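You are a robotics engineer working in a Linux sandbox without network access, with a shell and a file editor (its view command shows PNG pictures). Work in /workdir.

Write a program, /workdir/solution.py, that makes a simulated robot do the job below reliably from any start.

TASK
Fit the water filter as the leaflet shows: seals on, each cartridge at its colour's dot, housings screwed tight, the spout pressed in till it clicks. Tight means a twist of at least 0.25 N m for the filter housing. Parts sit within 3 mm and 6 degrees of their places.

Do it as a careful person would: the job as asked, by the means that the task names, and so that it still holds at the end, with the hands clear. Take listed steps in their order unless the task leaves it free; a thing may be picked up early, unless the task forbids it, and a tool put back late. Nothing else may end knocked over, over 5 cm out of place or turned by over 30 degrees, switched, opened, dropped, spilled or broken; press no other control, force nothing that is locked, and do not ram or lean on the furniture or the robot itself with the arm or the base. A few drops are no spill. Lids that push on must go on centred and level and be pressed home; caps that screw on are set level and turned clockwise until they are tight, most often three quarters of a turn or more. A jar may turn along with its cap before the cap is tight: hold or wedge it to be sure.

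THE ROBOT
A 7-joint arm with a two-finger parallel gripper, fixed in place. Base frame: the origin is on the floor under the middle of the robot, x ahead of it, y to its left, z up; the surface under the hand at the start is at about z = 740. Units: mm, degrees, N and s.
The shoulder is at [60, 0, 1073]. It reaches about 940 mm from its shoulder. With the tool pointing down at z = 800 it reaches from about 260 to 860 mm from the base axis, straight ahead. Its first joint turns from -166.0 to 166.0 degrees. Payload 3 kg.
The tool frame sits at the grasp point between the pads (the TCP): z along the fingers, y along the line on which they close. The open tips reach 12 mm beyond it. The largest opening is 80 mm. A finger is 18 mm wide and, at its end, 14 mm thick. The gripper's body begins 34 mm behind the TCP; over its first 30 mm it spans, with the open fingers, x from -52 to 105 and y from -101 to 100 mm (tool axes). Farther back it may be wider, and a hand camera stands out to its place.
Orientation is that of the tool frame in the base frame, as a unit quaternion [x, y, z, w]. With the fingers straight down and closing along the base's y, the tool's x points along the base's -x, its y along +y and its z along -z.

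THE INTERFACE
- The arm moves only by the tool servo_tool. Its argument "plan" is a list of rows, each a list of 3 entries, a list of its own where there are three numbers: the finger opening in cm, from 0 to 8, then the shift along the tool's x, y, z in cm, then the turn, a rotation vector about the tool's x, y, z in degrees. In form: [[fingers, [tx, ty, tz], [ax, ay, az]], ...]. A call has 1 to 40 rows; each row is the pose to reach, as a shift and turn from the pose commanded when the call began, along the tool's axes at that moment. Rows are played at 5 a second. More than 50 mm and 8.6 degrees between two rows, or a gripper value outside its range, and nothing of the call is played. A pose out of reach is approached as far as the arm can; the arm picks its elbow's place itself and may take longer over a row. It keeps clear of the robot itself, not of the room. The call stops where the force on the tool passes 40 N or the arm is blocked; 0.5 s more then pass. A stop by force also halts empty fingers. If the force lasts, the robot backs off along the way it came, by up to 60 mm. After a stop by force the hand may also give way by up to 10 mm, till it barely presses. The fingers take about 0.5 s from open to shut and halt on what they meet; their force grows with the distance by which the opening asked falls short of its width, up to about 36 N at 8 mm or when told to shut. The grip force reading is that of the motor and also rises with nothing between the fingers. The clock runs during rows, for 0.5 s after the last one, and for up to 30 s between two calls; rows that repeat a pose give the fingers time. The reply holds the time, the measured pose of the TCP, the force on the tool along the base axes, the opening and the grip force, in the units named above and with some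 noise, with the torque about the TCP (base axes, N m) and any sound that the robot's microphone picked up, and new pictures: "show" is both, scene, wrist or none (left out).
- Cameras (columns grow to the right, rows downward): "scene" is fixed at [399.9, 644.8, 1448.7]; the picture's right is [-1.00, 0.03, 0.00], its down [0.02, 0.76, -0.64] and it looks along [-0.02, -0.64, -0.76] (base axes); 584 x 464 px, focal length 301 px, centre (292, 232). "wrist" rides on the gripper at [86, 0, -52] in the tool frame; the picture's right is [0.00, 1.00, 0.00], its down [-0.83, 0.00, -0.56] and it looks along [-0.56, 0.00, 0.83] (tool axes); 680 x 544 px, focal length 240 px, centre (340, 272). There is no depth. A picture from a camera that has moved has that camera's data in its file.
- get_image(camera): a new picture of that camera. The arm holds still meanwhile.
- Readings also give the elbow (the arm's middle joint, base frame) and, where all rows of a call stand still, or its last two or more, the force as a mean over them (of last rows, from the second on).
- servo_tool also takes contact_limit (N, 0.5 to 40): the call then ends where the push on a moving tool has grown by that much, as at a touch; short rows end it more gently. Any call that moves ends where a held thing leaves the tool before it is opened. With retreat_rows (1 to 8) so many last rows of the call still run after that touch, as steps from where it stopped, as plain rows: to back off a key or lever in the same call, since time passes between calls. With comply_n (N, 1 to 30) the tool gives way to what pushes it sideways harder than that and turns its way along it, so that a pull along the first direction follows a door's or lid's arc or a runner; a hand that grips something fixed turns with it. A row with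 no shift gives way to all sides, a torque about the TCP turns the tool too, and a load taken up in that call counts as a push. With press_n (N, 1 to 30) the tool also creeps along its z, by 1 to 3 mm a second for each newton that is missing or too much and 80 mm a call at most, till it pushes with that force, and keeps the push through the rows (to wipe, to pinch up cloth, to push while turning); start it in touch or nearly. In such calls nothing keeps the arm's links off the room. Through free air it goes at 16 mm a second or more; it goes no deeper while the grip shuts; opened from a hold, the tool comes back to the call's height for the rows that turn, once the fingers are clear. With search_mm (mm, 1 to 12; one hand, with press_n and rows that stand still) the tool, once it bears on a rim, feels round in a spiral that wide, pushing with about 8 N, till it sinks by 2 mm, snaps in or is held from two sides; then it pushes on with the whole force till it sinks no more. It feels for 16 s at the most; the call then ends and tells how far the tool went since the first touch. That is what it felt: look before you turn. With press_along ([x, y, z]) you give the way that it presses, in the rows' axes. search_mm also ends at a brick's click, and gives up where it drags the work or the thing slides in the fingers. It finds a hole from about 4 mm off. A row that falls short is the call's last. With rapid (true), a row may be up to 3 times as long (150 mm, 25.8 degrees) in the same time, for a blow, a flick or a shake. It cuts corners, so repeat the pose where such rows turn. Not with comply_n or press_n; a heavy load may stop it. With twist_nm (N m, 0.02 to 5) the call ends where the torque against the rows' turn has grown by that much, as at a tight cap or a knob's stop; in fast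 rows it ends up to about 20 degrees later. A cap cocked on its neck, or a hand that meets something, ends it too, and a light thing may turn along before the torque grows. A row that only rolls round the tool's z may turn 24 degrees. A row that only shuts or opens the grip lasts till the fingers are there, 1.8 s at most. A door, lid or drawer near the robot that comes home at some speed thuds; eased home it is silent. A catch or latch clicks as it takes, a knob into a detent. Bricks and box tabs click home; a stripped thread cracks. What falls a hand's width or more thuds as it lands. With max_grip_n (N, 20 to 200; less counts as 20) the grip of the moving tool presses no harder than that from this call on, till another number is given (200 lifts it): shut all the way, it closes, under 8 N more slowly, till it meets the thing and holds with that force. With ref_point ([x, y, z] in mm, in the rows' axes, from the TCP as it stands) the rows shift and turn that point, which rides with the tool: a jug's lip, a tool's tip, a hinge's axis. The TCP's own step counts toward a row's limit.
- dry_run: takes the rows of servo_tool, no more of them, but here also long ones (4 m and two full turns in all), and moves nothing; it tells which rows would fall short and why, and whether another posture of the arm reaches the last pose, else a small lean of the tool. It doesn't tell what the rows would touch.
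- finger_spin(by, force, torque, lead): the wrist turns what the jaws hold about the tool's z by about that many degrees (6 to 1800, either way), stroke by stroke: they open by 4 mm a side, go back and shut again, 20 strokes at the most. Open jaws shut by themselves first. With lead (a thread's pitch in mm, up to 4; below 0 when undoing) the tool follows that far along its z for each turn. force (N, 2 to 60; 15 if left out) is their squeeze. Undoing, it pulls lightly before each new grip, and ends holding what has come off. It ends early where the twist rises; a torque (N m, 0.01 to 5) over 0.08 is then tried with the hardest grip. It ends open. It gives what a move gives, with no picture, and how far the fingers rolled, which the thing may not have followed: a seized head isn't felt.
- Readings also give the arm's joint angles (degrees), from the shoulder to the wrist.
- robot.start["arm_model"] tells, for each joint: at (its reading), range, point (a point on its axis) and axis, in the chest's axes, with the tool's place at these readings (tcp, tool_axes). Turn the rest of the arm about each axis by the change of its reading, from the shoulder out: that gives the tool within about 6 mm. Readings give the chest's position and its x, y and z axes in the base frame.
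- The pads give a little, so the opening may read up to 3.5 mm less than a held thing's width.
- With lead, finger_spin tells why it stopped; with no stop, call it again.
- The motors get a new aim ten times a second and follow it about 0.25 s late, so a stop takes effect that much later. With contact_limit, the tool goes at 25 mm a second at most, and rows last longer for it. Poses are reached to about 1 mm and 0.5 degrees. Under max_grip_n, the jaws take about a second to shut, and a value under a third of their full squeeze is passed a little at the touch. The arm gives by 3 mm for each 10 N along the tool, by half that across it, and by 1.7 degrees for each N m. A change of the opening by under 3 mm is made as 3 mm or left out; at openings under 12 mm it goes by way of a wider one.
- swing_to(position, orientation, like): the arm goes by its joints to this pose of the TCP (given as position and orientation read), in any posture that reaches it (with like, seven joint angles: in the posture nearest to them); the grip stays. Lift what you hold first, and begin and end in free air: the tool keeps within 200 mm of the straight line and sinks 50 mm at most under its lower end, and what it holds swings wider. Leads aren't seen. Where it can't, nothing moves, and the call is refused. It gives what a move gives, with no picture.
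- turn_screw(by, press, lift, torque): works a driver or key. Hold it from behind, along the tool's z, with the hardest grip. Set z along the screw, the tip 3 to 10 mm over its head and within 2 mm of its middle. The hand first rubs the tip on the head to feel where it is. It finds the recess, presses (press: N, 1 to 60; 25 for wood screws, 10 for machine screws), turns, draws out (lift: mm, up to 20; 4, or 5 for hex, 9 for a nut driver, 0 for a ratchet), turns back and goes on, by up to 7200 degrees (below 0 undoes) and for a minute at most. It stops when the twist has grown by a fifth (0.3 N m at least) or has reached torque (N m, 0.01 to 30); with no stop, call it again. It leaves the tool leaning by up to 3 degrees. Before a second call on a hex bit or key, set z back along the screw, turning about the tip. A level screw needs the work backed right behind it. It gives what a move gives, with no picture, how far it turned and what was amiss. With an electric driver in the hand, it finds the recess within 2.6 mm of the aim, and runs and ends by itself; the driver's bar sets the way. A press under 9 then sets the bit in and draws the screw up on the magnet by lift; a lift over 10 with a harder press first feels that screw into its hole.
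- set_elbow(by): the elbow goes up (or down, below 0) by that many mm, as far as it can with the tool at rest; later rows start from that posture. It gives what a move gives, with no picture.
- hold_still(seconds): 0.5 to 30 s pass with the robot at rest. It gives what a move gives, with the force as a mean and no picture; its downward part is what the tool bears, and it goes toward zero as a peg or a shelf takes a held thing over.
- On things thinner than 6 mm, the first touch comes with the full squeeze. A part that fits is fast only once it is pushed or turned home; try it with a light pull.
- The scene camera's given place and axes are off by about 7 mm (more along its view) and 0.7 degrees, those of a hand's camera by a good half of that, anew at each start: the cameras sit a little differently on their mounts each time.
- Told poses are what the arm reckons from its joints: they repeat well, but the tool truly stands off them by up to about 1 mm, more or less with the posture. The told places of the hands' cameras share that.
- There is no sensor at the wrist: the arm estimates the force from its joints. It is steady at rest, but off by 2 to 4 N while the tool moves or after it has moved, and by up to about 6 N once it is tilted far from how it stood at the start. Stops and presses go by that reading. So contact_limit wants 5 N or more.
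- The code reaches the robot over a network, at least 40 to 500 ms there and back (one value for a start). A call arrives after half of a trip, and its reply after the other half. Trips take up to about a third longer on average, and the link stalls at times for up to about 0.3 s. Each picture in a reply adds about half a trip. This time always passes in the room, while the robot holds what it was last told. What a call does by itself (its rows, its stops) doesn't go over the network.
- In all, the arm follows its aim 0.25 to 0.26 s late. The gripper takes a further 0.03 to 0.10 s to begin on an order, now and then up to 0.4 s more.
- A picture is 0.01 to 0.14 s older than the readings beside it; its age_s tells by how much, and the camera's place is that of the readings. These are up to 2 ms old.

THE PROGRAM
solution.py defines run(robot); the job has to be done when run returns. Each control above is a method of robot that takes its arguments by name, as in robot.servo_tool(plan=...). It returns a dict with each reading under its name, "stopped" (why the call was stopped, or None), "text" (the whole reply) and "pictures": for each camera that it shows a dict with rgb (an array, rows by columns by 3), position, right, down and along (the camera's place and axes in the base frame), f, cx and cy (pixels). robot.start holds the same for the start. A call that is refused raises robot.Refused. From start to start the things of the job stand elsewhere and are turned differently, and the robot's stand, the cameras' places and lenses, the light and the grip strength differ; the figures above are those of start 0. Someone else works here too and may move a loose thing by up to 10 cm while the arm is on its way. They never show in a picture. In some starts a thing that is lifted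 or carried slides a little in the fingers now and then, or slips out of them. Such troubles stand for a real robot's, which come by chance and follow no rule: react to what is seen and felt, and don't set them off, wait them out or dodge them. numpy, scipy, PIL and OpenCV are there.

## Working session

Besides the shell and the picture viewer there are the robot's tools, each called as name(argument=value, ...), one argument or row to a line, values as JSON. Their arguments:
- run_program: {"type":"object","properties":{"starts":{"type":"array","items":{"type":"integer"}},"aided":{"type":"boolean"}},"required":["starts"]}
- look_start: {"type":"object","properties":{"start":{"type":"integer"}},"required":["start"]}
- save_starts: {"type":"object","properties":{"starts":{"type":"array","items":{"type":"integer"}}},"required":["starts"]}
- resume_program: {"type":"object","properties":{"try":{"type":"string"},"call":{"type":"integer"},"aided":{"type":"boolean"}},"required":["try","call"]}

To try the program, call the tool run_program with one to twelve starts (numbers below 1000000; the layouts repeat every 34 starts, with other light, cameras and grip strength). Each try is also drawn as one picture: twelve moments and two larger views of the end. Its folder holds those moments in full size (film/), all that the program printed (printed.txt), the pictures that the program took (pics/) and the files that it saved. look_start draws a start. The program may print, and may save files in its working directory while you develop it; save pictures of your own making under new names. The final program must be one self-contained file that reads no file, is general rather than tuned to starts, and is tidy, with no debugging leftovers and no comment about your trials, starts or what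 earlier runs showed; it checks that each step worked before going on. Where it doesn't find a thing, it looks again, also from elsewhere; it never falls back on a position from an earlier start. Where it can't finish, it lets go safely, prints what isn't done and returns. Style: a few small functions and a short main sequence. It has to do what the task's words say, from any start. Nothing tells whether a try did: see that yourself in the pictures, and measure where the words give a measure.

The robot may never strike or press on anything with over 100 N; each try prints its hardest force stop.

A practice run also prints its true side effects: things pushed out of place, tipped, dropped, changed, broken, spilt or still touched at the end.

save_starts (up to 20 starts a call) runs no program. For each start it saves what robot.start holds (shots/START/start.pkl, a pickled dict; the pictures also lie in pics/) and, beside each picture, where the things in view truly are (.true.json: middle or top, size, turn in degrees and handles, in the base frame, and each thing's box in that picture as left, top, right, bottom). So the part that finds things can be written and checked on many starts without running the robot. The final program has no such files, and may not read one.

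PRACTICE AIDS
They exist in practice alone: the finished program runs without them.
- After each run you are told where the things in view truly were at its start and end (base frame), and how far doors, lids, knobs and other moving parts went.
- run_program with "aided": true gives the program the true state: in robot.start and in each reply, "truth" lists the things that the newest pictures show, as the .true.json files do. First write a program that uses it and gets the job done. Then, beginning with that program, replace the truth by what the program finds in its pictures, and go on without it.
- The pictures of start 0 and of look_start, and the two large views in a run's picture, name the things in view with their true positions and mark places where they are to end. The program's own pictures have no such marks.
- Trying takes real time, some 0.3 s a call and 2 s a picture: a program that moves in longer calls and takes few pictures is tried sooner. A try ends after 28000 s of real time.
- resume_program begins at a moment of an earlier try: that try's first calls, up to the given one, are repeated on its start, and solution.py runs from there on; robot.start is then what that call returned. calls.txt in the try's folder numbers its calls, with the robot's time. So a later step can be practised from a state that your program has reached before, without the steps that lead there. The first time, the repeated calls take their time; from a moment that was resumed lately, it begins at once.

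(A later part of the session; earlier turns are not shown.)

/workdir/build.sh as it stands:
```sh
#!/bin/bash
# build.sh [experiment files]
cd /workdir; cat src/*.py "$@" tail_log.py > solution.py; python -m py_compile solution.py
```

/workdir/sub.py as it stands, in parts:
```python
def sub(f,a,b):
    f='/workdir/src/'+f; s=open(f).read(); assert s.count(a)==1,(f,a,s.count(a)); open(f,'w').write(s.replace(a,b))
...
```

```bash
cd /workdir && cat src/a_geo.py src/b_shapes.py src/c_see.py
```

```text
"""Fits the water filter: seals, cartridges, housings, spout.

Lengths are in mm and angles in degrees. A pose is a 4x4 matrix in the base frame.
"""
from contextlib import suppress
from dataclasses import dataclass
from functools import lru_cache
from itertools import permutations, product

import cv2
import numpy as np
from scipy.ndimage import gaussian_filter1d
from scipy.spatial import ConvexHull, cKDTree
from scipy.spatial.transform import Rotation

inv, norm = np.linalg.inv, np.linalg.norm

VERBOSE = False  # DEV
TABLE = 740     # height of the table
CLEAR = TABLE + 220     # a height at which the empty hand passes over all things
BACK = 75       # how far the hand stands back to look at a part
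CELL = 4        # of the grids in which things are searched for


class Trouble(Exception):
    """A step did not work."""


# ---------------------------------------------------------------- poses

def nudge(shift=(0, 0, 0), turn=(0, 0, 0)):
    """The pose made of a shift and a rotation vector."""
    result = np.eye(4)
    result[:3, :3] = cv2.Rodrigues(np.radians(np.array(turn, float)))[0]
    result[:3, 3] = shift
    return result


def pose(place=(0, 0, 0), spin=0, lean=0):
    """The pose that is spun about z, then leant about its own y."""
    return nudge(place, (0, 0, spin)) @ nudge(turn=(0, lean, 0))


def downward(place, spin, tilt=0):
    """A tool pose that points down; a tilt below 0 lifts the camera's side."""
    return pose(place, spin, 180 - tilt)


def raised(where, height):
    return nudge((0, 0, height)) @ where


def spun(where, step=15):
    return [nudge(where[:3, 3], (0, 0, spin)) @ nudge(-where[:3, 3]) @ where for spin in range(0, 360, step)]


def backed(tool, distance):
    return tool @ nudge((0, 0, -distance))


def turn_of(where):
    return Rotation.from_matrix(where[:3, :3]).as_rotvec(degrees=True)


def apply(where, points):
    return np.asarray(points) @ where[:3, :3].T + where[:3, 3]


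def distance(a, b):
    return norm(a[:3, 3] - b[:3, 3])


def bearing(vector):
    return np.degrees(np.arctan2(vector[1], vector[0]))


def lean_of(where):
    """The angle between a pose's z and the vertical."""
    return np.degrees(np.arccos(np.clip(where[2, 2], -1, 1)))


def between(a, b, step=40, turn=7.5):
    """Poses on the straight way from a to b, with b and without a."""
    way = inv(a) @ b
    shift, rotation = way[:3, 3], turn_of(way)
    count = int(max(norm(shift) / step, norm(rotation) / turn)) + 1
    return [a @ nudge(shift * k / count, rotation * k / count) for k in range(1, count + 1)]


# ---------------------------------------------------------------- what the things are like

def rod(radius, bottom, top, where=np.eye(4)):
    """Points on the side of a cylinder round the z axis of a pose."""
    angles = np.linspace(0, 2 * np.pi, 32 if radius > 8 else 16, endpoint=False)
    levels = np.linspace(bottom, top, int(np.ceil((top - bottom) / 8)) + 1)
    return apply(where, [(radius * np.cos(a), radius * np.sin(a), z) for z in levels for a in angles])


def bevelled(radius, bottom, top, low=1, high=1):
    """Points on a cylinder whose lower and upper edges are bevelled."""
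    return np.vstack([rod(radius - low, bottom, bottom), rod(radius, bottom + low, top - high), rod(radius - high, top, top)])


def block(low, high, step=8):
    """Points that fill a box."""
    return np.array(list(product(*(np.linspace(a, b, int(np.ceil((b - a) / step)) + 1) for a, b in zip(low, high)))))


def tube(radius, line):
    """Short rods along a line in the x-z plane."""
    return [rod(radius, 0, norm(b - a), pose(a, 0, bearing((b - a)[[2, 0]]))) for a, b in zip(line, line[1:])]


def stances(height, lean=0, spins=(0,)):
    """The ways in which a thing may rest on the table."""
    return [pose((0, 0, height), spin, lean) for spin in spins]


def grips(level, tilts):
    """Poses of the tool across a round part's axis, in the part's frame."""
    tilts = sorted({*tilts, *np.negative(tilts)})
    return [downward((0, 0, level), spin, tilt) for spin in range(0, 360, 15) for tilt in tilts]


def wall_grip(side, spin, tilt, level):
    """A pose of the tool astride a seal's wall. Turned off the seal's y axis, the inner finger doesn't wedge in it."""
    return pose(spin=side) @ pose((0, 24.5, 0), spin) @ downward((-tilt / 10, 0, level), 0, tilt)


@dataclass(eq=False)
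class Kind:
    name: str
    pieces: list    # convex clouds of points, each with the tint that it shows against its background
    probes: list    # points that should (weight above 0) or should not show a tint
    stances: list
    count: int = 1
    grips: list = ()
    opening: float = 0   # of the fingers round it
    widths: tuple = ()   # between which it reads in the grip
    squeeze: float = 0
    rise: float = 0      # how far above its seat it is free
    slack: float = 3     # how far short of its seat it may stop and yet be in


@dataclass(eq=False)
class Thing:
    kind: Kind
    pose: np.ndarray

    def points(self):
        return apply(self.pose, np.vstack([points for points, _ in self.kind.pieces]))


PINS = [pose((along, 0, 0)) for along in (-85, 0, 85)]
SOCKET = pose((155, 0, 0))
DOT = (-27.1, -45.4, 30)
HEAD = Kind(
    "filter head",
    [(np.vstack([block((-129 + e, -60 + e, z), (189 - e, 44 - e, z)) for e, z in ((1.2, 1.2), (0, 4), (0, 26), (1.2, 28.8), (4, 30))]), "plain"),
     (rod(11.8, 30, 50, SOCKET), "blue")]
    + [(rod(21.5, 30, 46, pin), "plain") for pin in PINS]
    + [(np.vstack([rod(5.9, 46, 64.5, pin), rod(4.4, 66, 66, pin)]), "blue") for pin in PINS],
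    [(block((-115, -50, 28), (175, 34, 28), 42), "white", 1),
     (block((-115, -74, 0), (175, -74, 0), 30), "plain", -1),
     (block((-150, -40, 0), (-150, 30, 0), 70), "plain", -.3),
     (apply(SOCKET, [(0, 0, 40), (0, 0, 48)]), "blue", .5),
     (block((-85, 0, 56), (85, 0, 56), 85), "blue", .5)],
    stances(0, 0, range(0, 360, 6)))

SLOPE = pose(spin=90, lean=36)
LEAFLET = Kind(
    "leaflet",
    [(apply(SLOPE, block((0, -215, 0), (0, 215, 330), 12)), "plain")],
    [(apply(SLOPE, block((0, -200, 8), (0, 200, 88), 80)), "plain", 1),
     (apply(SLOPE, block((0, -222, 8), (0, 222, 8), 500)), "plain", -.3),
     (block((-200, -8, 0), (200, -8, 0), 40), "plain", -.7)],
    stances(0, 0, range(-20, 21, 2)))

REST = Kind(
    "seal rest",
    [(block((-125, y - 4, 0), (125, y + 4, 12)), "orange") for y in (-15, 15)],
    [(block((-120, -15, 8), (120, 15, 8), 30), "orange", 1),
     (block((-120, -30, 8), (120, 30, 8), 60), "orange", -1),
     (block((-134, -15, 8), (134, 15, 8), 300), "orange", -.2)],
    stances(0, 0, range(0, 180, 3)))

STAND = Kind(
    "spout stand",
    [(rod(35, 3, 6), "orange"), (rod(13, 6, 28), "orange")],
    [(rod(27, 4, 4), "orange", 1), (rod(44, 4, 4), "orange", -1)],
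    stances(0))

SEAL = Kind(
    "seal",
    [(bevelled(27, -2, 2), "black")],
    [(rod(25, 0, 0), "black", 1), (rod(17, 0, 0), "black", -.5), (rod(33, 0, 0), "black", -.5)],
    stances(14) + stances(2), count=3,
    grips=[wall_grip(side, spin, 0, 10.5) for side in range(11, 360, 45) for spin in (0, 180)]
    + [wall_grip(-8 * sense * np.cos(np.radians(spin)), spin, sense * tilt, level)
       for spin in (0, 180) for sense in (-1, 1) for tilt, level in ((10, 9.5), (15, 9), (25, 10.3))],
    opening=20, widths=(3, 8), squeeze=20, rise=48)

CARTRIDGES = {tint: Kind(
    tint + " cartridge",
    [(points, "plain") for points in (bevelled(17.4, -35, -30, 1.2, 0), rod(16.8, -30, 30), bevelled(17.4, 30, 35, 0, 1.2))],
    [(rod(8, -28, 20)[::3], tint, 1), (rod(28, -20, 20)[::5], "plain", -.7), (block((0, 0, -48), (0, 0, 48), 96), tint, -.3)],
    stances(35) + stances(17.5, 90, range(0, 180, 10)),
    grips=grips(25, (0, 15, 30, 38, 45, 53, 70, 90)) + grips(-25, (90, 110, 135)),
    opening=62, widths=(32, 36), squeeze=20, rise=35) for tint in ("white", "black", "orange")}

HOUSING = Kind(
    "housing",
    [(bevelled(27.9, -50, -36), "blue"), (rod(24.7, -36, 34), "plain"), (bevelled(26.1, 34, 50, 1, 1.9), "blue")],
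    [(np.vstack([rod(24, -43, -43), rod(24, 43, 43)]), "blue", 1),
     (np.vstack([rod(38, -43, -43), rod(38, 43, 43)]), "blue", -.5),
     (rod(8, -10, 10), "blue", -.5)],
    stances(50) + stances(27.2, 91.1, range(0, 180, 10)), count=3,
    grips=grips(39, (0, 15, 30, 45, 55, 75, 90)) + grips(0, [90]) + grips(-43, (90, 105, 120, 135)),
    opening=78, widths=(47, 58), squeeze=200, rise=90)

CANS = (HOUSING, *CARTRIDGES.values())

NECK = np.array([(0, 0, 112), (4, 0, 121), (12, 0, 131.5), (21, 0, 136.5), (31, 0, 137),
                 (41, 0, 137), (52, 0, 132), (61, 0, 119), (61, 0, 97)])
NECK_FROM_ABOVE = [(np.vstack([NECK + (0, 2, 0), NECK - (0, 2, 0)]), "plain", 1),
                   (np.vstack([NECK + (0, 9, 0), NECK - (0, 9, 0)]), "plain", -1)]
SPOUT_LINE = np.vstack([block((0, 0, 5), (0, 0, 100), 16), NECK])
SPOUT = Kind(
    "spout",
    [(points, "plain") for points in [rod(5, 0, 20), rod(9, 20, 50), rod(4, 50, 112)] + tube(4, NECK)],
    [(SPOUT_LINE, "plain", 1),
     (np.vstack([(SPOUT_LINE - (30, 0, 70)) * (width, 1, height) + (30, 0, 70)
                 for width, height in ((.5, .8), (1.5, 1.2))]), "plain", -1)],
    stances(7, 1.3) + [stance @ pose(spin=face) for stance in stances(11.6, 93, range(0, 360, 4)) for face in (90, -90)],
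    grips=[downward((12, 0, 129), spin, tilt) for spin in (0, 180) for tilt in (-10, 0, 10)]
    + [nudge((30, 0, 137), (roll, 0, 0)) @ downward((0, 0, 0), spin, tilt)
       for spin in (0, 180) for tilt in (-20, 0, 20) for roll in (-20, 20)]
    + [pose((0, 0, 95), spin) @ downward((np.copysign(9, -tilt), 0, 0), 0, tilt)
       for spin in (90, -90) for tilt in (-55, -45, 45, 55)],
    opening=30, widths=(6, 11), squeeze=200, rise=35, slack=12)


# ---------------------------------------------------------------- seeing

def ramp(value, zero, one):
    return np.clip((value - zero) / (one - zero), 0, 1)


def tints_of(rgb):
    """How far each pixel shows each tint, with the green table as the measure of the light."""
    red, green, blue = cv2.split(rgb)
    table = rgb[(green > 1.15 * np.maximum(red, blue)) & (green > 20)]
    light = np.median(table, 0) / (.68, 1, .75) if len(table) > 2000 else np.full(3, 110)
    red, green, blue = cv2.split(cv2.GaussianBlur(rgb, (0, 0), .6) / light.astype(np.float32))
    level = (red + green + blue) / 3 + .03
    tints = {"plain": ramp((green - np.maximum(red, blue)) / level, .22, .1),
             "blue": ramp((blue - green) / level, .1, .5),
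             "orange": ramp((red - green) / level, .05, .3)}
    grey = tints["plain"] * (1 - tints["blue"]) * (1 - tints["orange"])
    return {**tints, "black": grey * ramp(level, .6, .35), "white": grey * ramp(level, .55, .8)}


def sample(image, pixels):
    pixels = (pixels - .5).astype(np.float32)
    return cv2.remap(image, pixels[..., 0], pixels[..., 1], cv2.INTER_LINEAR)


def hand_boxes(opening):
    """Boxes, as low and high corner in the tool's frame, that hold the fingers, the palm and the camera."""
    gap = opening / 2
    finger = np.array([((-9, gap, -6), (9, gap + 14, 12)), ((-11, gap, -34), (11, gap + 27, -6))])
    return np.vstack([finger, np.sort(finger * (1, -1, 1), 1),
                      [((-32, -102, -105), (32, 102, -34)), ((-52, -45, -200), (50, 45, -40))],
                      [((30, -25, -110), (110, 25, -38))]])


class View:
    """A picture from the wrist camera."""

    def __init__(self, picture, tool, opening):
        self.rgb = picture["rgb"].astype(np.float32)
        self.tints = tints_of(self.rgb)
        self.tool = tool
        self.told = np.eye(4)
        self.told[:3, :3] = Rotation.from_matrix(np.column_stack([picture[k] for k in ("right", "down", "along")])).as_matrix()
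        self.told[:3, 3] = picture["position"]
        self.camera = self.told
        self.focal, self.centre = picture["f"], np.array([picture["cx"], picture["cy"]])
        self.opening = opening
        self.remount(np.eye(4))

    def remount(self, mount):
        """Takes in how the camera truly sits on the hand, and marks the pixels that the hand leaves free."""
        self.camera = self.told @ mount
        self.free = np.zeros(self.rgb.shape[:2], np.float32)
        self.free[4:-4, 4:-4] = 1
        for low, high in hand_boxes(self.opening)[:5]:
            corners = apply(inv(self.camera) @ self.tool, block(low - 2, high + 2, 1000))
            cv2.fillConvexPoly(self.free, cv2.convexHull(self.pixels(corners).astype(np.int32)), 0)

    def pixels(self, points):
        """Where points, given in the camera's frame, lie in the picture."""
        return points[..., :2] / np.maximum(points[..., 2:], 1) * self.focal + self.centre


def blend(views, tint, points, unseen=0):
    """The mean of a tint at a grid of points, over the views that see them."""
    total, count = .05 * unseen, .05
    for view in views:
        pixels = view.pixels(apply(inv(view.camera), points))
        seen = sample(view.free, pixels)
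        total, count = total + seen * sample(view.tints[tint], pixels), count + seen
    return total / count


def likeness(views, probes, where):
    """How well probes suit the views at a pose."""
    return sum(weight * blend(views, tint, apply(where, points)[None]).mean() for points, tint, weight in probes)


def grid(reach, height=0):
    ticks = np.arange(-reach, reach + 1, CELL)
    return np.stack(np.meshgrid(ticks, ticks, [height], indexing="ij"), -1)[:, :, 0]


def search(views, kind, origin, reach, allowed=None, most=1):
    """Scores and poses, best first, at which a kind's probes suit the views, within reach of a pose on the table."""
    rim = int(max(norm(points, axis=1).max() for points, _, _ in kind.probes) / CELL) + 2
    layer = lru_cache(None)(lambda tint, z: blend(views, tint, apply(origin, grid(reach + rim * CELL, z))))
    cells = grid(reach)
    size = len(cells)
    scores = np.zeros((len(kind.stances), size, size), np.float32)
    for score, stance in zip(scores, kind.stances):
        for points, tint, weight in kind.probes:
            for i, j, k in np.round(apply(stance, points) / (CELL, CELL, 2)).astype(int) + (rim, rim, 0):
                score += weight / len(points) * layer(tint, 2 * k)[i:i + size, j:j + size]
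    best = scores.max(0)
    if allowed:
        best[~allowed(apply(origin, cells))] = -9
    for _ in range(most):
        i, j = np.unravel_index(best.argmax(), best.shape)
        yield best[i, j], origin @ nudge(cells[i, j]) @ kind.stances[scores[:, i, j].argmax()]
        cv2.circle(best, (int(j), int(i)), 24 // CELL, -9, -1)


def outline(pixels):
    """Spots round a cloud of pixels: the two points that each lies between, their shares, the outward normal."""
    ends = cv2.convexHull(pixels.astype(np.float32), returnPoints=False).ravel()
    ends = np.column_stack([ends, np.roll(ends, -1)])
    sides = pixels[ends[:, 1]] - pixels[ends[:, 0]]
    lengths = norm(sides, axis=1) + 1e-9
    reached = np.cumsum(lengths)
    count = int(np.clip(reached[-1] / 3, 12, 120))
    marks = (np.arange(count) + .5) * reached[-1] / count
    side = np.searchsorted(reached, marks)
    share = (reached[side] - marks) / lengths[side]
    return ends[side], np.column_stack([share, 1 - share])[..., None], sides[side, ::-1] * (1, -1) / lengths[side, None]


def silhouette(view, kind, relative):
    """The outline of a shape at a pose in the camera's frame, as far as it shows: ends, shares, normals and tints."""
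    clouds = [(points, view.pixels(apply(relative, points)), tint) for points, tint in kind.pieces]
    inside = {tint: np.zeros_like(view.free) for _, tint in kind.pieces}
    for _, pixels, tint in clouds:
        for covered in {tint, "plain"} & set(inside):
            cv2.fillConvexPoly(inside[covered], cv2.convexHull(pixels.astype(np.int32)), 1)
    found = []
    for points, pixels, tint in clouds:
        ends, shares, normals = outline(pixels)
        spots = (pixels[ends] * shares).sum(1)[None]
        seen = ((sample(view.free, spots) > .99) & (sample(inside[tint], spots + 2.5 * normals) < .5))[0]
        found.append((points[ends][seen], shares[seen], normals[seen], np.full(seen.sum(), tint)))
    return [np.concatenate(column) for column in zip(*found)]


def edge_offsets(view, spots, normals, tints, reach, any_edge):
    """How far along its normal from each spot the picture has an edge, best one where the tint ends; nan for none."""
    steps = np.arange(-reach - 3, reach + 3.1, .5)
    line = spots[:, None] + normals[:, None] * steps[:, None]
    slope = norm(gaussian_filter1d(sample(view.rgb, line), 1.2, 1, 1), axis=2)
    shown = sum(sample(view.tints[tint], line) * (tints == tint)[:, None] for tint in set(tints))
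    before, peak, after = slope[:, 5:-7], slope[:, 6:-6], slope[:, 7:-5]
    drop = shown[:, 2:-10] - shown[:, 10:-2] + any_edge * ramp(peak, 0, 8)
    merit = ((peak >= before) & (peak > after) & (drop > .25)) * drop * np.sqrt(peak)
    best = np.arange(len(spots)), merit.argmax(1)
    fine = (before - after)[best] / (2 * (before - 2 * peak + after)[best] - 1e-9)
    return np.where(merit[best] > 0, steps[6:-6][best[1]] + fine / 2, np.nan)


def match_edges(view, kind, relative, reach, any_edge=0):
    """Pairs the shape's outline with edges in the picture."""
    ends, shares, normals, tints = silhouette(view, kind, relative)
    spots = (view.pixels(apply(relative, ends)) * shares).sum(1)
    offsets = edge_offsets(view, spots, normals, tints, reach, any_edge) if len(spots) else np.zeros(0)
    return ends, shares, normals, spots + normals * offsets[:, None]


def fit(views, kind, relative, spread, reaches=(6, 3, 2, 1.5), any_edge=0):
    """The numbers, about as large as spread, for which relative(numbers, view) lays the shape on the edges.

    Also gives the share of the outline that then lies on an edge.
    """
    def misses(units):
        return np.concatenate([
            (((view.pixels(apply(relative(units * spread, view), ends)) * shares).sum(1) - edges) * normals).sum(1)
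            for view, (ends, shares, normals, edges) in zip(views, pairs)])

    units, unit = np.zeros(len(spread)), np.eye(len(spread))
    for reach in reaches:
        pairs = [match_edges(view, kind, relative(units * spread, view), reach, any_edge) for view in views]
        for _ in range(4):
            left = np.nan_to_num(misses(units))
            slopes = np.array([np.nan_to_num(misses(units + 1e-3 * change)) - left for change in unit]) / 1e-3
            weighted = slopes / (max(.4, reach / 4) ** 2 + left ** 2)
            units = units - np.linalg.solve(weighted @ slopes.T + 5 * unit, weighted @ left + 5 * units)
    left = np.abs(misses(units))
    return units * spread, np.sum(left < 1) / max(len(left), 30)
```

```bash
cd /workdir && cat src/d_arm.py src/e_find.py
```

```text
# ---------------------------------------------------------------- the arm

class Arm:
    """The robot, moved from pose to pose."""

    def __init__(self, robot):
        self.robot = robot
        self.model = {key: np.array(value, float) for key, value in robot.start["arm_model"].items()}
        self.chest = nudge(robot.start["chest position"])
        self.shoulder = apply(self.chest, self.model["point"][0]) * (1, 1, 0)
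        self.opening = 80
        self.mount = np.eye(4)
        self.note(robot.start)

    def note(self, reply):
        self.reply, self.width = reply, reply["width"]
        self.tool = nudge(reply["position"], Rotation.from_quat(reply["orientation"]).as_rotvec(degrees=True))
        return reply

    def bearing(self, where):
        return bearing(where[:3, 3] - self.shoulder)

    def polar(self, direction, radius, height):
        return self.shoulder + apply(pose(spin=direction), (radius, 0, height))

    def forward(self, joints):
        """The tool's pose at these joint angles, and how it changes with each; a turn counts at 200 mm."""
        chain, points, axes = self.chest, [], []
        for angle, point, axis in zip(joints - self.model["at"], self.model["point"], self.model["axis"]):
            points.append(apply(chain, point))
            axes.append(chain[:3, :3] @ axis)
            chain = chain @ nudge(point, axis * angle) @ nudge(-point)
        tool = chain @ nudge(self.model["tcp"], Rotation.from_matrix(self.model["tool_axes"].T).as_rotvec(degrees=True))
        return tool, np.radians(np.hstack([np.cross(axes, tool[:3, 3] - points), 200 * np.array(axes)]).T)

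    def posture(self, goal, joints=None):
        """Joint angles, with the elbow up and well within their ranges, that reach the goal; else None."""
        if joints is None:
            roll = self.bearing(goal) - bearing(goal[:3, 1]) + 90
            joints = np.array([self.bearing(goal), 20, 0, 110, 0, 50, (roll + 225) % 360 - 225])
        low, high = self.model["range"].T + [(10, 10, 10, 32, 10, 12, 10), [-10] * 7]
        for _ in range(40):
            tool, change = self.forward(joints)
            error = np.r_[goal[:3, 3] - tool[:3, 3], 200 * np.radians(turn_of(goal @ inv(tool)))]
            undo = change.T @ inv(change @ change.T + 1e-3 * np.eye(6))
            step = undo @ error - (np.eye(7) - undo @ change) @ (joints * (0, 0, .6, 0, .1, 0, 0))
            if norm(error) < .5 and norm(step) < .5:
                break
            joints = np.clip(joints + step / max(1, norm(step) / 25), low, high)
        return joints if norm(error) < 2 else None

    def aloft(self, tool, height=CLEAR):
        """A pose above a pose, and as much nearer and more upright as it has to be for the arm to reach it."""
        above = raised(tool, max(0, height - tool[2, 3]))
        easy = downward(self.polar(self.bearing(tool), 560, above[2, 3]), bearing(tool[:3, 1]) - 90)
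        return next((row for row in [above] + between(above, easy, 15, 5) if self.posture(row) is not None), easy)

    def arc(self, start, goal):
        """Poses on the way that the joints take from start to goal."""
        first, last = self.posture(start, np.array(self.reply["joint angles"])), self.posture(goal)
        if first is None or last is None:
            return None
        count = int(abs(last - first).max() / 12) + 1
        return [start] + [self.forward(first + (last - first) * k / count)[0] for k in range(1, count)] + [goal]

    def call(self, control, **arguments):
        """Uses one of the robot's controls. Gives why it stopped, or None."""
        try:
            return self.note(getattr(self.robot, control)(**arguments))["stopped"]
        except self.robot.Refused as refusal:
            raise Trouble(refusal) from refusal

    def swing(self, goal):
        joints, orientation = self.posture(goal), Rotation.from_matrix(goal[:3, :3]).as_quat()
        if joints is None:
            raise Trouble("a pose is out of reach")
        stopped = self.call("swing_to", position=goal[:3, 3].tolist(), orientation=orientation.tolist(), like=joints.tolist())
        if stopped:
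            raise Trouble(stopped)

    def play(self, poses, **options):
        ways = [inv(self.tool) @ goal for goal in poses]
        plan = [[self.opening / 10, (way[:3, 3] / 10).tolist(), turn_of(way).tolist()] for way in ways]
        return self.call("servo_tool", plan=plan, **options)

    def move(self, *goals, **options):
        """Goes straight from goal to goal, and raises Trouble if it is stopped."""
        rows = [row for a, b in zip((self.tool, *goals), goals) for row in between(a, b)]
        for k in range(0, len(rows), 20):
            stopped = self.play(rows[k:k + 20], **options)
            if stopped:
                raise Trouble(stopped)

    def settle(self, goal):
        for _ in range(3):
            if distance(self.tool, goal) > .5 or norm(turn_of(inv(self.tool) @ goal)) > .3:
                self.move(goal)

    def feel(self, goal):
        """Goes toward the goal, slowly at the end, till it meets something. Tells whether it did."""
        rows = between(self.tool, goal, 1.5)
        return bool(self.play(rows[-9::-12][::-1] + rows[-8:], contact_limit=7))

    def press(self, force, poses=None, **options):
        """Presses straight down, on the spot unless poses are given."""
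        self.play(poses or [self.tool] * 10, press_n=force, press_along=(-self.tool[2, :3]).tolist(), **options)

    def rise(self):
        if self.tool[2, 3] < CLEAR - 3:
            self.move(self.aloft(self.tool))

    def hover(self, goal):
        """Brings the empty hand to a pose from above."""
        self.rise()
        self.swing(self.aloft(goal))
        self.move(goal)

    def jaws(self, opening, **options):
        self.opening = opening
        self.play([self.tool] * 3, **options)

    def look(self):
        self.play([self.tool] * 2, show="wrist")
        view = View(self.reply["pictures"]["wrist"], self.tool, self.width)
        view.remount(self.mount)
        return view

    def look_from(self, goal):
        self.swing(goal)
        return self.look()


# ---------------------------------------------------------------- finding things

def refine(views, kind, guess, spread, **options):
    """The pose near the guess, moved along the base's axes, that suits the pictures best, and how well."""
    def moved(numbers):
        return nudge(guess[:3, 3] + numbers[:3], numbers[3:]) @ nudge(-guess[:3, 3]) @ guess

    numbers, support = fit(views, kind, lambda x, view: inv(view.camera) @ moved(x), np.array(spread), **options)
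    return moved(numbers), support


def locate(views, kind, guess, **options):
    """The same for a loose thing, which may be the other way round or, if nothing else suits, lean on something."""
    lies = 45 < lean_of(guess) < 135
    turned = pose(guess[:3, 3], bearing(-guess[:3, 2]), lean_of(guess)) if lies else guess @ pose(lean=180)
    spin = 0 if kind is SEAL else 20
    fits = [refine(views, kind, start, (20, 20, 0, 0, 0, spin), **options)
            for start in ([guess, turned] if kind is HOUSING else [guess])]
    where, support = max(fits, key=lambda found: found[1])
    if support < .6 and kind.grips:
        leaning, better = refine(views, kind, where, (20, 20, 10, 15, 15, spin), **options)
        if better > support + .15:
            return leaning, better
    return where, support


def on_table(where):
    return pose((*where[:2, 3], TABLE), bearing(where[:3, 0]))


def spot_head(arm):
    """The head's rough pose, looked for from ever more directions."""
    ahead = arm.bearing(arm.tool)
    for radius, aside in product((460, 580), (0, 40, -40, 80, -80, 120, -120)):
        direction = np.clip(ahead + aside, -150, 150)
        view = arm.look_from(downward(arm.polar(direction, radius, TABLE + 300), direction))
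        for _, guess in search([view], HEAD, on_table(arm.tool), 560, most=2):
            head, support = refine([view], HEAD, guess, (20, 20, 4, .5, .5, 10))
            if support > .6:
                return on_table(head)
    raise Trouble("the filter head was not found")


def circle(arm, head):
    """Close views from all sides of the head."""
    stops = (-30, 200, -90), (-30, 160, 0), (90, 200, 0), (90, 200, 90), (0, 160, 180), (90, 200, 180)
    return [arm.look_from(downward(apply(head, (along, 0, height)), arm.bearing(head) + spin)) for along, height, spin in stops]


def sweep(arm, head, shift=0):
    """Views of the whole table, from the far side and from the near side."""
    ahead = arm.bearing(head) + shift
    far = [downward(arm.polar(ahead + aside, 700, TABLE + 290), ahead + aside + 180, -18) for aside in (28, 0, -34)]
    near = [downward(arm.polar(ahead + aside, 470, TABLE + 290), ahead + aside) for aside in (-34, 0, 24)]
    return [arm.look_from(goal) for goal in far + near]


def calibrate(arm, views, rough):
    """The head's exact pose. Finds, along with it, how the camera truly sits on the hand."""
    def head(numbers):
        return rough @ pose((*numbers[:2], 0), numbers[2])

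    numbers, support = fit(views, HEAD, lambda x, view: inv(view.told @ nudge(x[3:6], x[6:])) @ head(x),
                           np.array([20, 20, 5, 8, 8, 8, 1, 1, 1]), (14, 9, 5, 3, 2, 1.5))
    print('calib', numbers.round(2), round(support, 2))  # DEV
    if support < .6:
        raise Trouble("the filter head could not be measured")
    arm.mount = nudge(numbers[3:6], numbers[6:])
    for view in views:
        view.remount(arm.mount)
    return head(numbers)


def read_dots(views, head):
    """The colours of the dots, pin by pin."""
    dots = np.array([[apply(head @ pin, DOT) for pin in PINS]])
    shown = {tint: blend(views, tint, dots)[0] for tint in CARTRIDGES}
    return max(permutations(CARTRIDGES), key=lambda order: sum(shown[tint][k] for k, tint in enumerate(order)))


def table_edges(views, head):
    """The green table's outline, as rows (a, b, c) for which a x + b y + c is the distance beyond an edge."""
    cells = apply(head, grid(720))
    green = cv2.erode((blend(views, "plain", cells, 1) < .4).astype(np.uint8), np.ones((5, 5)))
    labels = cv2.connectedComponents(green)[1]
    return ConvexHull(cells[labels == np.bincount(labels[labels > 0]).argmax(), :2]).equations


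def spout_in(views, stand):
    """The pose of the spout if it is upright in a stand of this pose, and how well that suits the views."""
    ways = [(where, likeness(views, NECK_FROM_ABOVE, where)) for where in spun(stand @ SPOUT.stances[0], 1)]
    return max(ways, key=lambda way: way[1])


class Bench:
    """What is on the table."""

    def __init__(self, arm):
        self.arm = arm
        rough = spot_head(arm)
        close, wide = circle(arm, rough), sweep(arm, rough)
        self.head = Thing(HEAD, calibrate(arm, close + wide, rough))
        self.dots = read_dots(close, self.head.pose)
        self.edges = table_edges(wide, self.head.pose)
        self.leaflet = Thing(LEAFLET, next(search(wide, LEAFLET, self.head.pose @ nudge((0, 240, 0)), 160))[1])
        self.fitted, self.loose, self.held, self.origin = [], [], None, None
        self.update(wide)

    def inset(self, points):
        """How far points lie within the table's edges."""
        return -(points[..., :2] @ self.edges[:, :2].T + self.edges[:, 2]).max(-1)

    def is_open(self, points):
        """Whether points lie over the table, beside the head and the leaflet."""
        to_head, to_leaflet = (apply(inv(thing.pose), points) for thing in (self.head, self.leaflet))
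        on_head = (abs(to_head[..., :2] - (30, -8)) < (165, 58)).all(-1)
        return (self.inset(points) > 12) & ~on_head & ((abs(to_leaflet[..., 0]) > 220) | (to_leaflet[..., 1] < -8))

    def find(self, views, kind):
        """The loose things of a kind."""
        wanted, matches, found = kind.count - sum(thing.kind is kind for thing in self.fitted), [], []
        for score, guess in search(views, kind, self.head.pose, 640, self.is_open, wanted + 3) if wanted else ():
            where, support = locate(views, kind, guess)
            print('   cand', kind.name, where[:3, 3], round(score, 2), round(support, 2)) if VERBOSE else 0  # DEV
            if support > .35 and score * support > .09:
                matches.append((score * support, where))
        for _, where in sorted(matches, key=lambda match: -match[0]):
            if all(distance(where, other.pose) > 30 for other in found):
                found.append(Thing(kind, where))
        return found[:wanted]

    def update(self, views):
        self.loose = [thing for kind in (REST, STAND, SEAL, *CANS) for thing in self.find(views, kind)]
        upright = [spout_in(views, stand.pose) for stand in self.of(STAND)]
        print('   spout in stand', [round(sure, 2) for _, sure in upright])  # DEV
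        self.loose += [Thing(SPOUT, where) for where, sure in upright if sure > .2] or self.find(views, SPOUT)
        for rest, seal in product(self.of(REST), self.of(SEAL)):
            along = (inv(rest.pose) @ seal.pose)[0, 3]
            seal.pose = pose(seal.pose[:3, 3], bearing(rest.pose[:3, 0]) + np.copysign(90, along))

    def of(self, kind):
        return [thing for thing in self.loose if thing.kind is kind]

    def things(self):
        return [self.head, self.leaflet] + self.fitted + self.loose
```

```bash
cd /workdir && cat src/f_plan.py src/g_act.py src/z_dev.py tail_log.py
```

```text
# ---------------------------------------------------------------- planning

def gap(points, boxes):
    """The least distance from points to boxes."""
    points = points[norm(points, axis=1) < 260]
    beyond = np.maximum(abs(points[:, None] - boxes.mean(1)) - (boxes[:, 1] - boxes[:, 0]) / 2, 0)
    return norm(beyond, axis=2).min(initial=50)


class Room:
    """Tells how far the hand, and what it holds, keep from the things on the table."""

    def __init__(self, things, opening, touched=()):
        self.boxes = hand_boxes(opening)
        self.corners = np.vstack([block(low, high, 1000) for low, high in self.boxes[4:]])
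        self.all = np.vstack([thing.points() for thing in things])
        self.untouched = np.vstack([thing.points() for thing in things if thing not in touched])

    def __call__(self, tool, held=None):
        gaps = [gap(apply(inv(tool), self.untouched), self.boxes[:4]), gap(apply(inv(tool), self.all), self.boxes[4:]),
                apply(tool, self.corners)[:, 2].min() - TABLE]
        if held:
            own = Thing(held.kind, np.eye(4)).points()
            gaps.append(gap(apply(inv(tool @ held.pose), self.all), np.array([[own.min(0), own.max(0)]])))
        return min(gaps)


def is_handy(where, grip):
    """Whether the tool points down well enough and, on a lying part, has its fingers side by side."""
    tool = where @ grip
    return lean_of(tool) > 123 and (lean_of(where) < 45 or abs(tool[2, 1]) < .1)


def effort(arm, room, tool, rise):
    """How awkward it is to work at a pose, and the wrist's roll there; infinite where it can't be done."""
    look = backed(tool, BACK)
    clear = min(map(room, (tool, backed(tool, 25), backed(tool, 50), look, raised(look, 60), raised(tool, rise / 2))))
    joints = arm.posture(tool) if clear > 3 else None
    if joints is None or any(arm.posture(near, joints) is None for near in (look, raised(tool, rise))):
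        return np.inf, 0
    return 4 * max(0, 16 - clear) + 1.5 * max(0, 58 - joints[3]) + max(0, abs(joints[4]) - 40) / 2 + max(0, 10 - joints[5]), joints[6]


def choose(bench, part, start, goals):
    """The easiest grip on a part that lies at start, and goal for it; or None."""
    arm, kind = bench.arm, part.kind
    others = [thing for thing in bench.things() if thing is not part]
    rooms = Room(others, kind.opening, bench.of(REST) + bench.of(SEAL) if kind is SEAL else ()), Room(others, kind.widths[1] + 12, [bench.head])
    known = {}

    def cost(end, tool):
        key = end, (tool.round(1) + 0).tobytes()
        if key not in known:
            known[key] = effort(arm, rooms[end], tool, kind.rise)
        return known[key]

    pairs = [(360 - lean_of(start @ grip) - lean_of(goal @ grip), grip, goal)
             for grip in kind.grips if is_handy(start, grip) for goal in goals if is_handy(goal, grip)]
    best, chosen = np.inf, None
    for tilts, grip, goal in sorted(pairs, key=lambda pair: pair[0]):
        first, roll = cost(0, start @ grip) if tilts / 2 < best else (np.inf, 0)
        if tilts / 2 + first < best:
            second, last_roll = cost(1, goal @ grip)
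            total = tilts / 2 + first + second + abs(last_roll - roll) / 20 + abs(last_roll + 45) / 40
            if total < best:
                best, chosen = total, (grip, goal)
    if chosen: print('   choose', kind.name[:3], round(best), ' '.join('%d/%d/%d' % (180 - lean_of(t), abs(np.degrees(np.arcsin(t[2, 1]))) + .5, round(bearing(t[:3, 1]) - 90 - arm.bearing(t)) % 360) for t in (start @ chosen[0], chosen[1] @ chosen[0])))  # DEV
    return chosen


def free_spots(bench, part, count=3):
    """Clear places on the table, handy for the arm and near the part, as poses."""
    arm = bench.arm
    spots = np.array([arm.polar(arm.bearing(part.pose) + aside, radius, TABLE) for aside in range(-70, 71, 3) for radius in range(420, 701, 20)])
    clear = cKDTree(np.vstack([thing.points()[:, :2] for thing in bench.things() if thing is not part])).query(spots[:, :2])[0]
    merit = np.minimum(np.minimum(clear, bench.inset(spots)), 130) - norm(spots - part.pose[:3, 3], axis=1) / 12
    merit -= abs(norm((spots - arm.shoulder)[:, :2], axis=1) - 540) / 8
    found = []
    for _ in range(count):
        found.append(spots[merit.argmax()])
        merit[norm(spots - found[-1], axis=1) < 70] = -np.inf
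    return [nudge(spot) for spot in found]


def standing(bench, part):
    """Poses in which a part would stand upright, in its stand or on a free spot."""
    spots = [stand.pose for stand in bench.of(STAND)] if part.kind is SPOUT else free_spots(bench, part)
    return [goal for spot in spots for goal in spun(spot @ part.kind.stances[0])]


def lying(bench, part):
    """Poses on free spots in which a part would lie so that it can be stood up."""
    ways = [spot @ pose(spin=bench.arm.bearing(spot) + side) @ part.kind.stances[1]
            for spot in free_spots(bench, part) for side in (-70, 70)]
    return [way for way in ways if choose(bench, part, way, standing(bench, part))]


def next_move(bench, kind, seats):
    """A part, a grip and a goal: a seat if that can be, else a handier place for the part or for one in its way."""
    parts = sorted(bench.of(kind), key=lambda part: lean_of(part.pose) + distance(part.pose, seats[0]) / 10)
    movable = [part for part in bench.loose if part.kind in CANS]
    in_way = sorted((other for other in movable if other.kind is not kind and any(distance(other.pose, part.pose) < 170 for part in parts)),
                    key=lambda other: distance(other.pose, parts[0].pose))
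    moves = [(part, lambda *_: seats) for part in parts if lean_of(part.pose) < 45]
    moves += [(part, standing) for part in parts if kind is not SEAL]
    moves += [(part, lying) for part in parts if part in movable]
    for part, goals in moves + [(other, standing) for other in in_way]:
        chosen = choose(bench, part, part.pose, goals(bench, part))
        if chosen:
            return part, *chosen
    raise Trouble(f"there is no way to take the {kind.name}" if parts else f"no {kind.name} was found")


# ---------------------------------------------------------------- handling

def close_on(arm, kind, tool):
    """Goes in to a pose and shuts the fingers there."""
    arm.opening = kind.opening
    arm.move(backed(tool, 45), contact_limit=12)
    arm.settle(backed(tool, 45))
    if not arm.feel(tool):
        arm.settle(tool)
    if distance(arm.tool, tool) > 4:
        raise Trouble(f"the hand met something on its way to the {kind.name}")
    arm.jaws(0, max_grip_n=kind.squeeze)
    if not kind.widths[0] < arm.width < kind.widths[1]:
        raise Trouble(f"the grip on the {kind.name} reads {arm.width} mm")


def look_closely(bench, part, grip):
    """Brings the open hand over a part. Gives the part's exact pose, and whether it was seen there."""
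    arm, above = bench.arm, backed(part.pose @ grip, BACK)
    arm.opening = 80
    if part.kind is SPOUT and lean_of(part.pose) < 45:
        arm.hover(arm.aloft(downward(part.pose[:3, 3], arm.bearing(above) + 135) @ nudge((-86, 0, 0))))
        views = [arm.look()]
        where, sure = spout_in(views, locate(views, STAND, bench.of(STAND)[0].pose)[0])
        arm.hover(above)
        print('   spout', round(sure, 2))  # DEV
        return where, sure > .2
    arm.hover(above)
    where, support = locate([arm.look()], part.kind, part.pose, any_edge=.3)
    print('   support', round(support, 2))  # DEV
    return where, support > .5


def take(bench, part, grip):
    """Picks a part up."""
    arm, kind = bench.arm, part.kind
    where, seen = look_closely(bench, part, grip)
    print('   take', kind.name, where[:3, 3], 'moved', where[:3, 3] - part.pose[:3, 3], TRUTH(arm, kind, where))  # DEV
    if not seen or distance(where @ grip, part.pose @ grip) > 12 or where[:3, 2] @ part.pose[:3, 2] < .9:
        raise Trouble(f"the {kind.name} is not where it was")
    part.pose = where
    close_on(arm, kind, where @ grip)
    bench.loose.remove(part)
    missed = inv(arm.tool) @ where @ grip
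    centred = nudge(missed[:3, 3] * (kind is not SEAL, 0, 1), turn_of(missed) * (0, 1, 0))
    bench.held, bench.origin = Thing(kind, centred @ inv(grip)), where
    arm.move(raised(arm.tool, kind.rise))


def carry(bench, goal):
    """Takes the held part to a pose of the tool, no higher than it has to."""
    arm = bench.arm
    room = Room(bench.things(), arm.width)
    for height in range(TABLE, CLEAR + 100, 15):
        way = arm.arc(arm.aloft(arm.tool, height), arm.aloft(goal, height))
        if way and all(room(row, bench.held) > 12 for a, b in zip(way, way[1:]) for row in between(a, b, 15, 5)):
            print('   carry at', height)  # DEV
            return arm.move(*way, goal)
    raise Trouble("there is no free way for the part")


def measure_held(arm, held):
    """Looks at how a cartridge or a housing sits in the fingers, as it may have slid."""
    def slid(numbers):
        return nudge(numbers[:3], numbers[3:]) @ held.pose

    numbers, support = fit([arm.look()], held.kind, lambda x, view: inv(view.camera) @ view.tool @ slid(x),
                           np.array([6, .7, 6, .7, 8, 1]), (30, 30, 20, 12, 7, 4, 2, 1.5), any_edge=.3)
    print('   held', numbers, round(support, 2), TRUTH(arm, held.kind, arm.tool @ slid(numbers)))  # DEV
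    if support > .55:
        held.pose = slid(numbers)


def lower(bench, goal):
    """Carries the held part over a pose and sets it down there. If it bears on a rim, it is tried a little aside."""
    arm, held, kind = bench.arm, bench.held, bench.held.kind
    carry(bench, raised(goal, kind.rise) @ inv(held.pose))
    for along, across in ((0, 0), (2, 0), (-2, 0), (0, 2), (0, -2), (4, 0), (-4, 0)):
        if kind in CANS:
            measure_held(arm, held)
        if kind is SPOUT: arm.look()  # DEV
        tool = goal @ inv(held.pose)
        tool[:3, 3] += apply(pose(spin=bearing(tool[:3, 1])), (across, along, 0))
        arm.settle(raised(tool, kind.rise))
        arm.feel(raised(tool, -4))
        short = (arm.tool - tool)[2, 3]
        print('   lowered', (arm.tool - tool)[:3, 3], arm.reply['force'], TRUTH(arm, kind, arm.tool @ held.pose))  # DEV
        if arm.width < kind.widths[0]:
            raise Trouble(f"the {kind.name} slipped out of the fingers")
        if short < kind.slack:
            return
        arm.move(raised(arm.tool, kind.rise - short))
    raise Trouble(f"the {kind.name} does not go down to its place")


def release(bench):
    arm = bench.arm
    arm.jaws(min(80, arm.width + 16))
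    bench.held = None
    arm.move(backed(arm.tool, BACK))


def bring(bench, kind, seats):
    """Sets a part of a kind down at one of the seats, after what other moves that takes. The fingers stay shut."""
    for _ in range(5):
        part, grip, goal = next_move(bench, kind, seats)
        take(bench, part, grip)
        lower(bench, goal)
        if any(goal is seat for seat in seats):
            return
        release(bench)
        bench.loose.append(Thing(part.kind, goal))
    raise Trouble(f"the {kind.name} can't be taken upright")


def let_go(bench):
    """Frees the hand and takes it up. What it still holds goes back to where it was, or is eased down on the spot."""
    arm = bench.arm
    arm.play([arm.tool] * 5)
    if bench.held and arm.width > bench.held.kind.widths[0]:
        try:
            arm.move(raised(arm.tool, 20))
            lower(bench, bench.origin)
        except Trouble:
            arm.feel(raised(arm.tool, TABLE + 12 - arm.tool[2, 3]))
    if arm.opening < 80:
        release(bench)
    arm.opening = 80
    arm.rise()


# ---------------------------------------------------------------- the steps

def over(arm, seat, height):
    """A handy pose for the tool, pointing down over a seat."""
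    return downward(apply(seat, (0, 0, height)), arm.bearing(seat) + 45)


def inspect(bench, kind, seat):
    """Looks whether a part is at its seat at all, and whether it is home there."""
    sway = 8 if kind is SEAL else 1
    where, support = refine([bench.arm.look()], kind, seat, (.7, .7, 5, sway, sway, 0), reaches=(10, 6, 3, 2, 1.5), any_edge=.3)
    print('   inspect', kind.name, (where - seat)[:3, 3], round(lean_of(where), 1), round(support, 2), TRUTH(bench.arm, kind, seat))  # DEV
    return support > .55, support > .55 and distance(where, seat) < 2.5 and lean_of(where) < 6


def is_there(bench, kind, seat):
    """Whether a part has come to its seat before; that is looked into only if one is missing from the table."""
    if len(bench.of(kind)) + sum(thing.kind is kind for thing in bench.fitted) == kind.count:
        return False
    bench.arm.hover(over(bench.arm, seat, 110))
    return inspect(bench, kind, seat)[0]


def put_seal(bench, kind, seat):
    """Lets a seal drop round its boss and, if it hangs, works it down with the finger tips."""
    arm = bench.arm
    if not is_there(bench, kind, seat):
        bring(bench, kind, spun(raised(seat, 17)))
        arm.opening = 12
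        arm.play([nudge((*(arm.tool - seat)[:2, 3] / 8, 1)) @ arm.tool] * 4)
        bench.held = None
        arm.move(raised(arm.tool, 25))
        arm.opening = 80
        arm.move(backed(arm.tool, 50))
    for spin in (0, 60, -60):
        there, home = inspect(bench, kind, seat)
        if home or not there:
            return home
        tool = over(arm, seat, 14) @ pose(spin=spin)
        arm.opening = 47
        arm.hover(raised(tool, 45))
        arm.settle(raised(tool, 45))
        arm.feel(tool)
        print('   pushed', (arm.tool - tool)[:3, 3], TRUTH(arm, kind, seat))  # DEV
        if distance(arm.tool, tool) > 2.5:
            arm.press(8, [arm.tool @ pose(spin=turn) for turn in (0, 10, 20, 10, 0, -10, -20, -10, 0)])
        print('   pressed', (arm.tool - tool)[:3, 3], TRUTH(arm, kind, seat))  # DEV
        release(bench)
    return inspect(bench, kind, seat)[1]


def put_cartridge(bench, kind, seat):
    if not is_there(bench, kind, seat):
        bring(bench, kind, spun(seat))
        release(bench)
    return inspect(bench, kind, seat)[1]


def put_housing(bench, kind, seat):
    """Sets a housing on its thread and screws it down till it is tight."""
    arm = bench.arm
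    if not is_there(bench, kind, seat):
        bring(bench, kind, spun(raised(seat, 6)))
    if bench.held and lean_of(arm.tool) < 177:
        release(bench)
    if not bench.held:
        arm.hover(over(arm, seat, 95))
        close_on(arm, kind, over(arm, seat, 45))
    bench.held = None
    tight = any("torque" in (arm.call("finger_spin", by=400, force=20, torque=.4, lead=3) or "") for _ in range(4))
    arm.opening = 72
    arm.move(backed(arm.tool, BACK))
    return tight and inspect(bench, kind, seat)[1]


def put_spout(bench, kind, seat):
    """Puts the spout in its socket and presses ever harder till it clicks."""
    arm = bench.arm
    bring(bench, kind, [seat])
    for force in (15, 20, 25, 30, None):
        if force:
            arm.press(force)
        else:
            arm.play(between(arm.tool, raised(arm.tool, -8), .4))
        print('   press', force, arm.tool[:3, 3], arm.reply.get('heard'), arm.reply['force'], TRUTH(arm, kind, seat))  # DEV
        if arm.reply.get("heard"):
            release(bench)
            return True
    return False


def steps(bench):
    """The leaflet's steps, each a list of jobs: what does the job, the kind of part and its seat."""
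    head = bench.head.pose
    pins = [head @ pin for pin in PINS]
    return [[(put_seal, SEAL, raised(pin, 32)) for pin in pins],
            [(put_cartridge, CARTRIDGES[tint], raised(pin, 81)) for pin, tint in zip(pins, bench.dots)],
            [(put_housing, HOUSING, raised(pin, 85)) for pin in pins],
            [(put_spout, SPOUT, head @ SOCKET @ pose((0, 0, 30), -90))]]


def work_through(bench, jobs):
    """Does the jobs of a step. After a failure it looks over the table anew, and that job waits till last."""
    for attempt, shift in enumerate((0, 0, 8, -8, 16, -16, 0, 8)):
        try:
            if attempt:
                let_go(bench)
                bench.update(sweep(bench.arm, bench.head.pose, shift))
            while jobs:
                put, kind, seat = jobs[0]
                print(f'[{len(_LOG)}]', kind.name)  # DEV
                if not put(bench, kind, seat):
                    raise Trouble(f"the {kind.name} is not home")
                bench.fitted.append(Thing(kind, seat))
                jobs.pop(0)
            return
        except Trouble as trouble:
            print(f"A try failed: {trouble}")
            bench.arm.look()  # DEV
            jobs.append(jobs.pop(0))
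    raise Trouble("too many tries failed")


def survey(arm):
    """What is on the table, looked for anew if the head is not made out."""
    for _ in range(2):
        with suppress(Trouble):
            return Bench(arm)
    return Bench(arm)


def run(robot):
    arm, bench, left = Arm(robot), None, ["seals", "cartridges", "housings", "spout"]
    try:
        bench = survey(arm)
        _STATE.update(head=bench.head.pose, mount=arm.mount)  # DEV
        for jobs in steps(bench):
            work_through(bench, jobs)
            left.pop(0)
    except Trouble as trouble:
        print(f"Not done: {', '.join(left)} ({trouble})")
    if bench:
        with suppress(Trouble):
            let_go(bench)




def TRUTH(arm, kind, where):  # DEV
    c = apply(where, (28, 0, 71.3)) if kind is SPOUT else where[:3, 3]  # DEV
    ts = [t for t in arm.reply.get('truth') or [] if t['name'].endswith(kind.name)]  # DEV
    if not ts: return ''  # DEV
    t = min(ts, key=lambda t: norm(c - t['centre']))  # DEV
    return 'T%s tilt %s/%.0f' % ((t['centre'] - c).round(1), t['tilt'], lean_of(where)) + (' yaw %.1f' % ((t['yaw'] - 90 - bearing(where[:3, 0]) + 180) % 360 - 180) if kind is SPOUT else '')  # DEV

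# ======== dev logging
import pickle as _pk, traceback as _tb, time as _time
np.set_printoptions(precision=2,suppress=True,linewidth=170)
_LOG=[]; _STATE={}
import builtins as _bi
def print(*a,**k):
    with open('dbg.txt','a') as f: _bi.print(*a,file=f)
    if not str(a[0]).startswith((' ','[','calib')): _bi.print(*[str(x)[-300:] for x in a])
class _Proxy:
    def __init__(s,r): s._r=r; s.start=r.start; s.Refused=r.Refused
    def __getattr__(s,n):
        f=getattr(s._r,n)
        def g(**k):
            try: r=f(**k)
            except s._r.Refused as e:
                print('REFUSED',n,e); raise
            e={a:b for a,b in r.items() if a!='pictures'}; e['call']=n; e['args']=k
            e['pictures']={c:{a:b for a,b in p.items() if a!='rgb'} for c,p in r.get('pictures',{}).items()}
            _LOG.append(e)
            if r.get('stopped') or r.get('heard'): print('   #%d'%len(_LOG),n,np.array(r.get('position')),r.get('width'),str(r.get('stopped'))[:90],r.get('heard') or '')
            return r
        return g
_main=globals().get('experiment') or run
def run(robot):
    try: _main(_Proxy(robot))
    except Exception: print('CRASH',_tb.format_exc())
    _pk.dump({'log':_LOG,'state':_STATE,'start':{a:b for a,b in robot.start.items() if a!='pictures'}},open('log.pkl','wb'))
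```

```bash
cd /workdir && cat plan.py && cat sub.py && python - <<'E'
from sub import sub
sub('src/e_find.py','if sure > .2]','if sure > .3]')
sub('src/g_act.py','return where, sure > .2','return where, sure > .3')
E
./build.sh; export OMP_NUM_THREADS=1 OPENBLAS_NUM_THREADS=1; (timeout 3000 python plan.py 12 > plan12.txt 2>&1 &) ; sleep 2; echo ok
```

```text
"""dev: dry planning on all layouts.  plan.py steps [starts]"""
from rl import *
import io,contextlib
from functools import partial
LAY=pickle.load(open('lay.pkl','rb')); KINDS={k.name:k for k in (REST,STAND,SEAL,HOUSING,SPOUT,*CARTRIDGES.values())}
def bench_of(i):
    D=LAY[i]; b=Bench.__new__(Bench); b.head=Thing(HEAD,D['head']); b.leaflet=Thing(LEAFLET,D['leaflet']); b.dots=('white','black','orange'); b.edges=D['edges']
    b.fitted=[]; b.held=None; b.loose=[Thing(KINDS[n],w.copy()) for n,w in D['things']]
    for rest, seal in product(b.of(REST), b.of(SEAL)):
        seal.pose = pose(seal.pose[:3, 3], bearing(rest.pose[:3, 0]) + np.copysign(90, (inv(rest.pose) @ seal.pose)[0, 3]))
    class R: start=D['start']
    b.arm=Arm(R); return b
def dry(i,which):
    b=bench_of(i); out='%d'%i; t0=time.time()
    for k,st in enumerate(steps(b)):
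        todo=[(kk,s) for p,kk,s in st]; n=0
        while todo and n<7:
            n+=1; kind,seat=todo.pop(0)
            if str(k) not in which: b.loose.remove(b.of(kind)[0]); b.fitted.append(Thing(kind,seat)); continue
            goals=[seat] if kind is SPOUT else spun(raised(seat,{SEAL:17,HOUSING:6}.get(kind,0)))
            try:
                for _ in range(4):
                    f=io.StringIO()
                    with contextlib.redirect_stdout(f): part,grip,goal=next_move(b,kind,goals)
                    out+=' |'+f.getvalue().splitlines()[-1].split('choose ')[1].replace(', ',',')
                    b.loose.remove(part)
                    if any(goal is g for g in goals): break
                    b.loose.append(Thing(part.kind,goal))
                b.fitted.append(Thing(kind,seat))
            except Trouble as t: out+=' !!'+str(t)[:16]; todo.append((kind,seat))
    return out+' %.0fs'%(time.time()-t0)
if __name__=='__main__':
    from multiprocessing import Pool
    ids=[int(a) for a in sys.argv[2:]] or range(34)
    with Pool(2) as p:
        for o in p.imap(partial(dry,which=sys.argv[1]),ids): print(o,flush=True)
def sub(f,a,b):
    f='/workdir/src/'+f; s=open(f).read(); assert s.count(a)==1,(f,a,s.count(a)); open(f,'w').write(s.replace(a,b))
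def swap(f,a,b,new):
    "replace from the text a up to (not including) the text b"
    f='/workdir/src/'+f; s=open(f).read(); i=s.index(a); j=s.index(b,i+1) if b else len(s); open(f,'w').write(s[:i]+new+s[j:])
okTraceback (most recent call last):
  File "<stdin>", line 2, in <module>
  File "/workdir/sub.py", line 2, in sub
    f='/workdir/src/'+f; s=open(f).read(); assert s.count(a)==1,(f,a,s.count(a)); open(f,'w').write(s.replace(a,b))
                           ~~~~^^^
FileNotFoundError: [Errno 2] No such file or directory: '/workdir/src/src/e_find.py'
```

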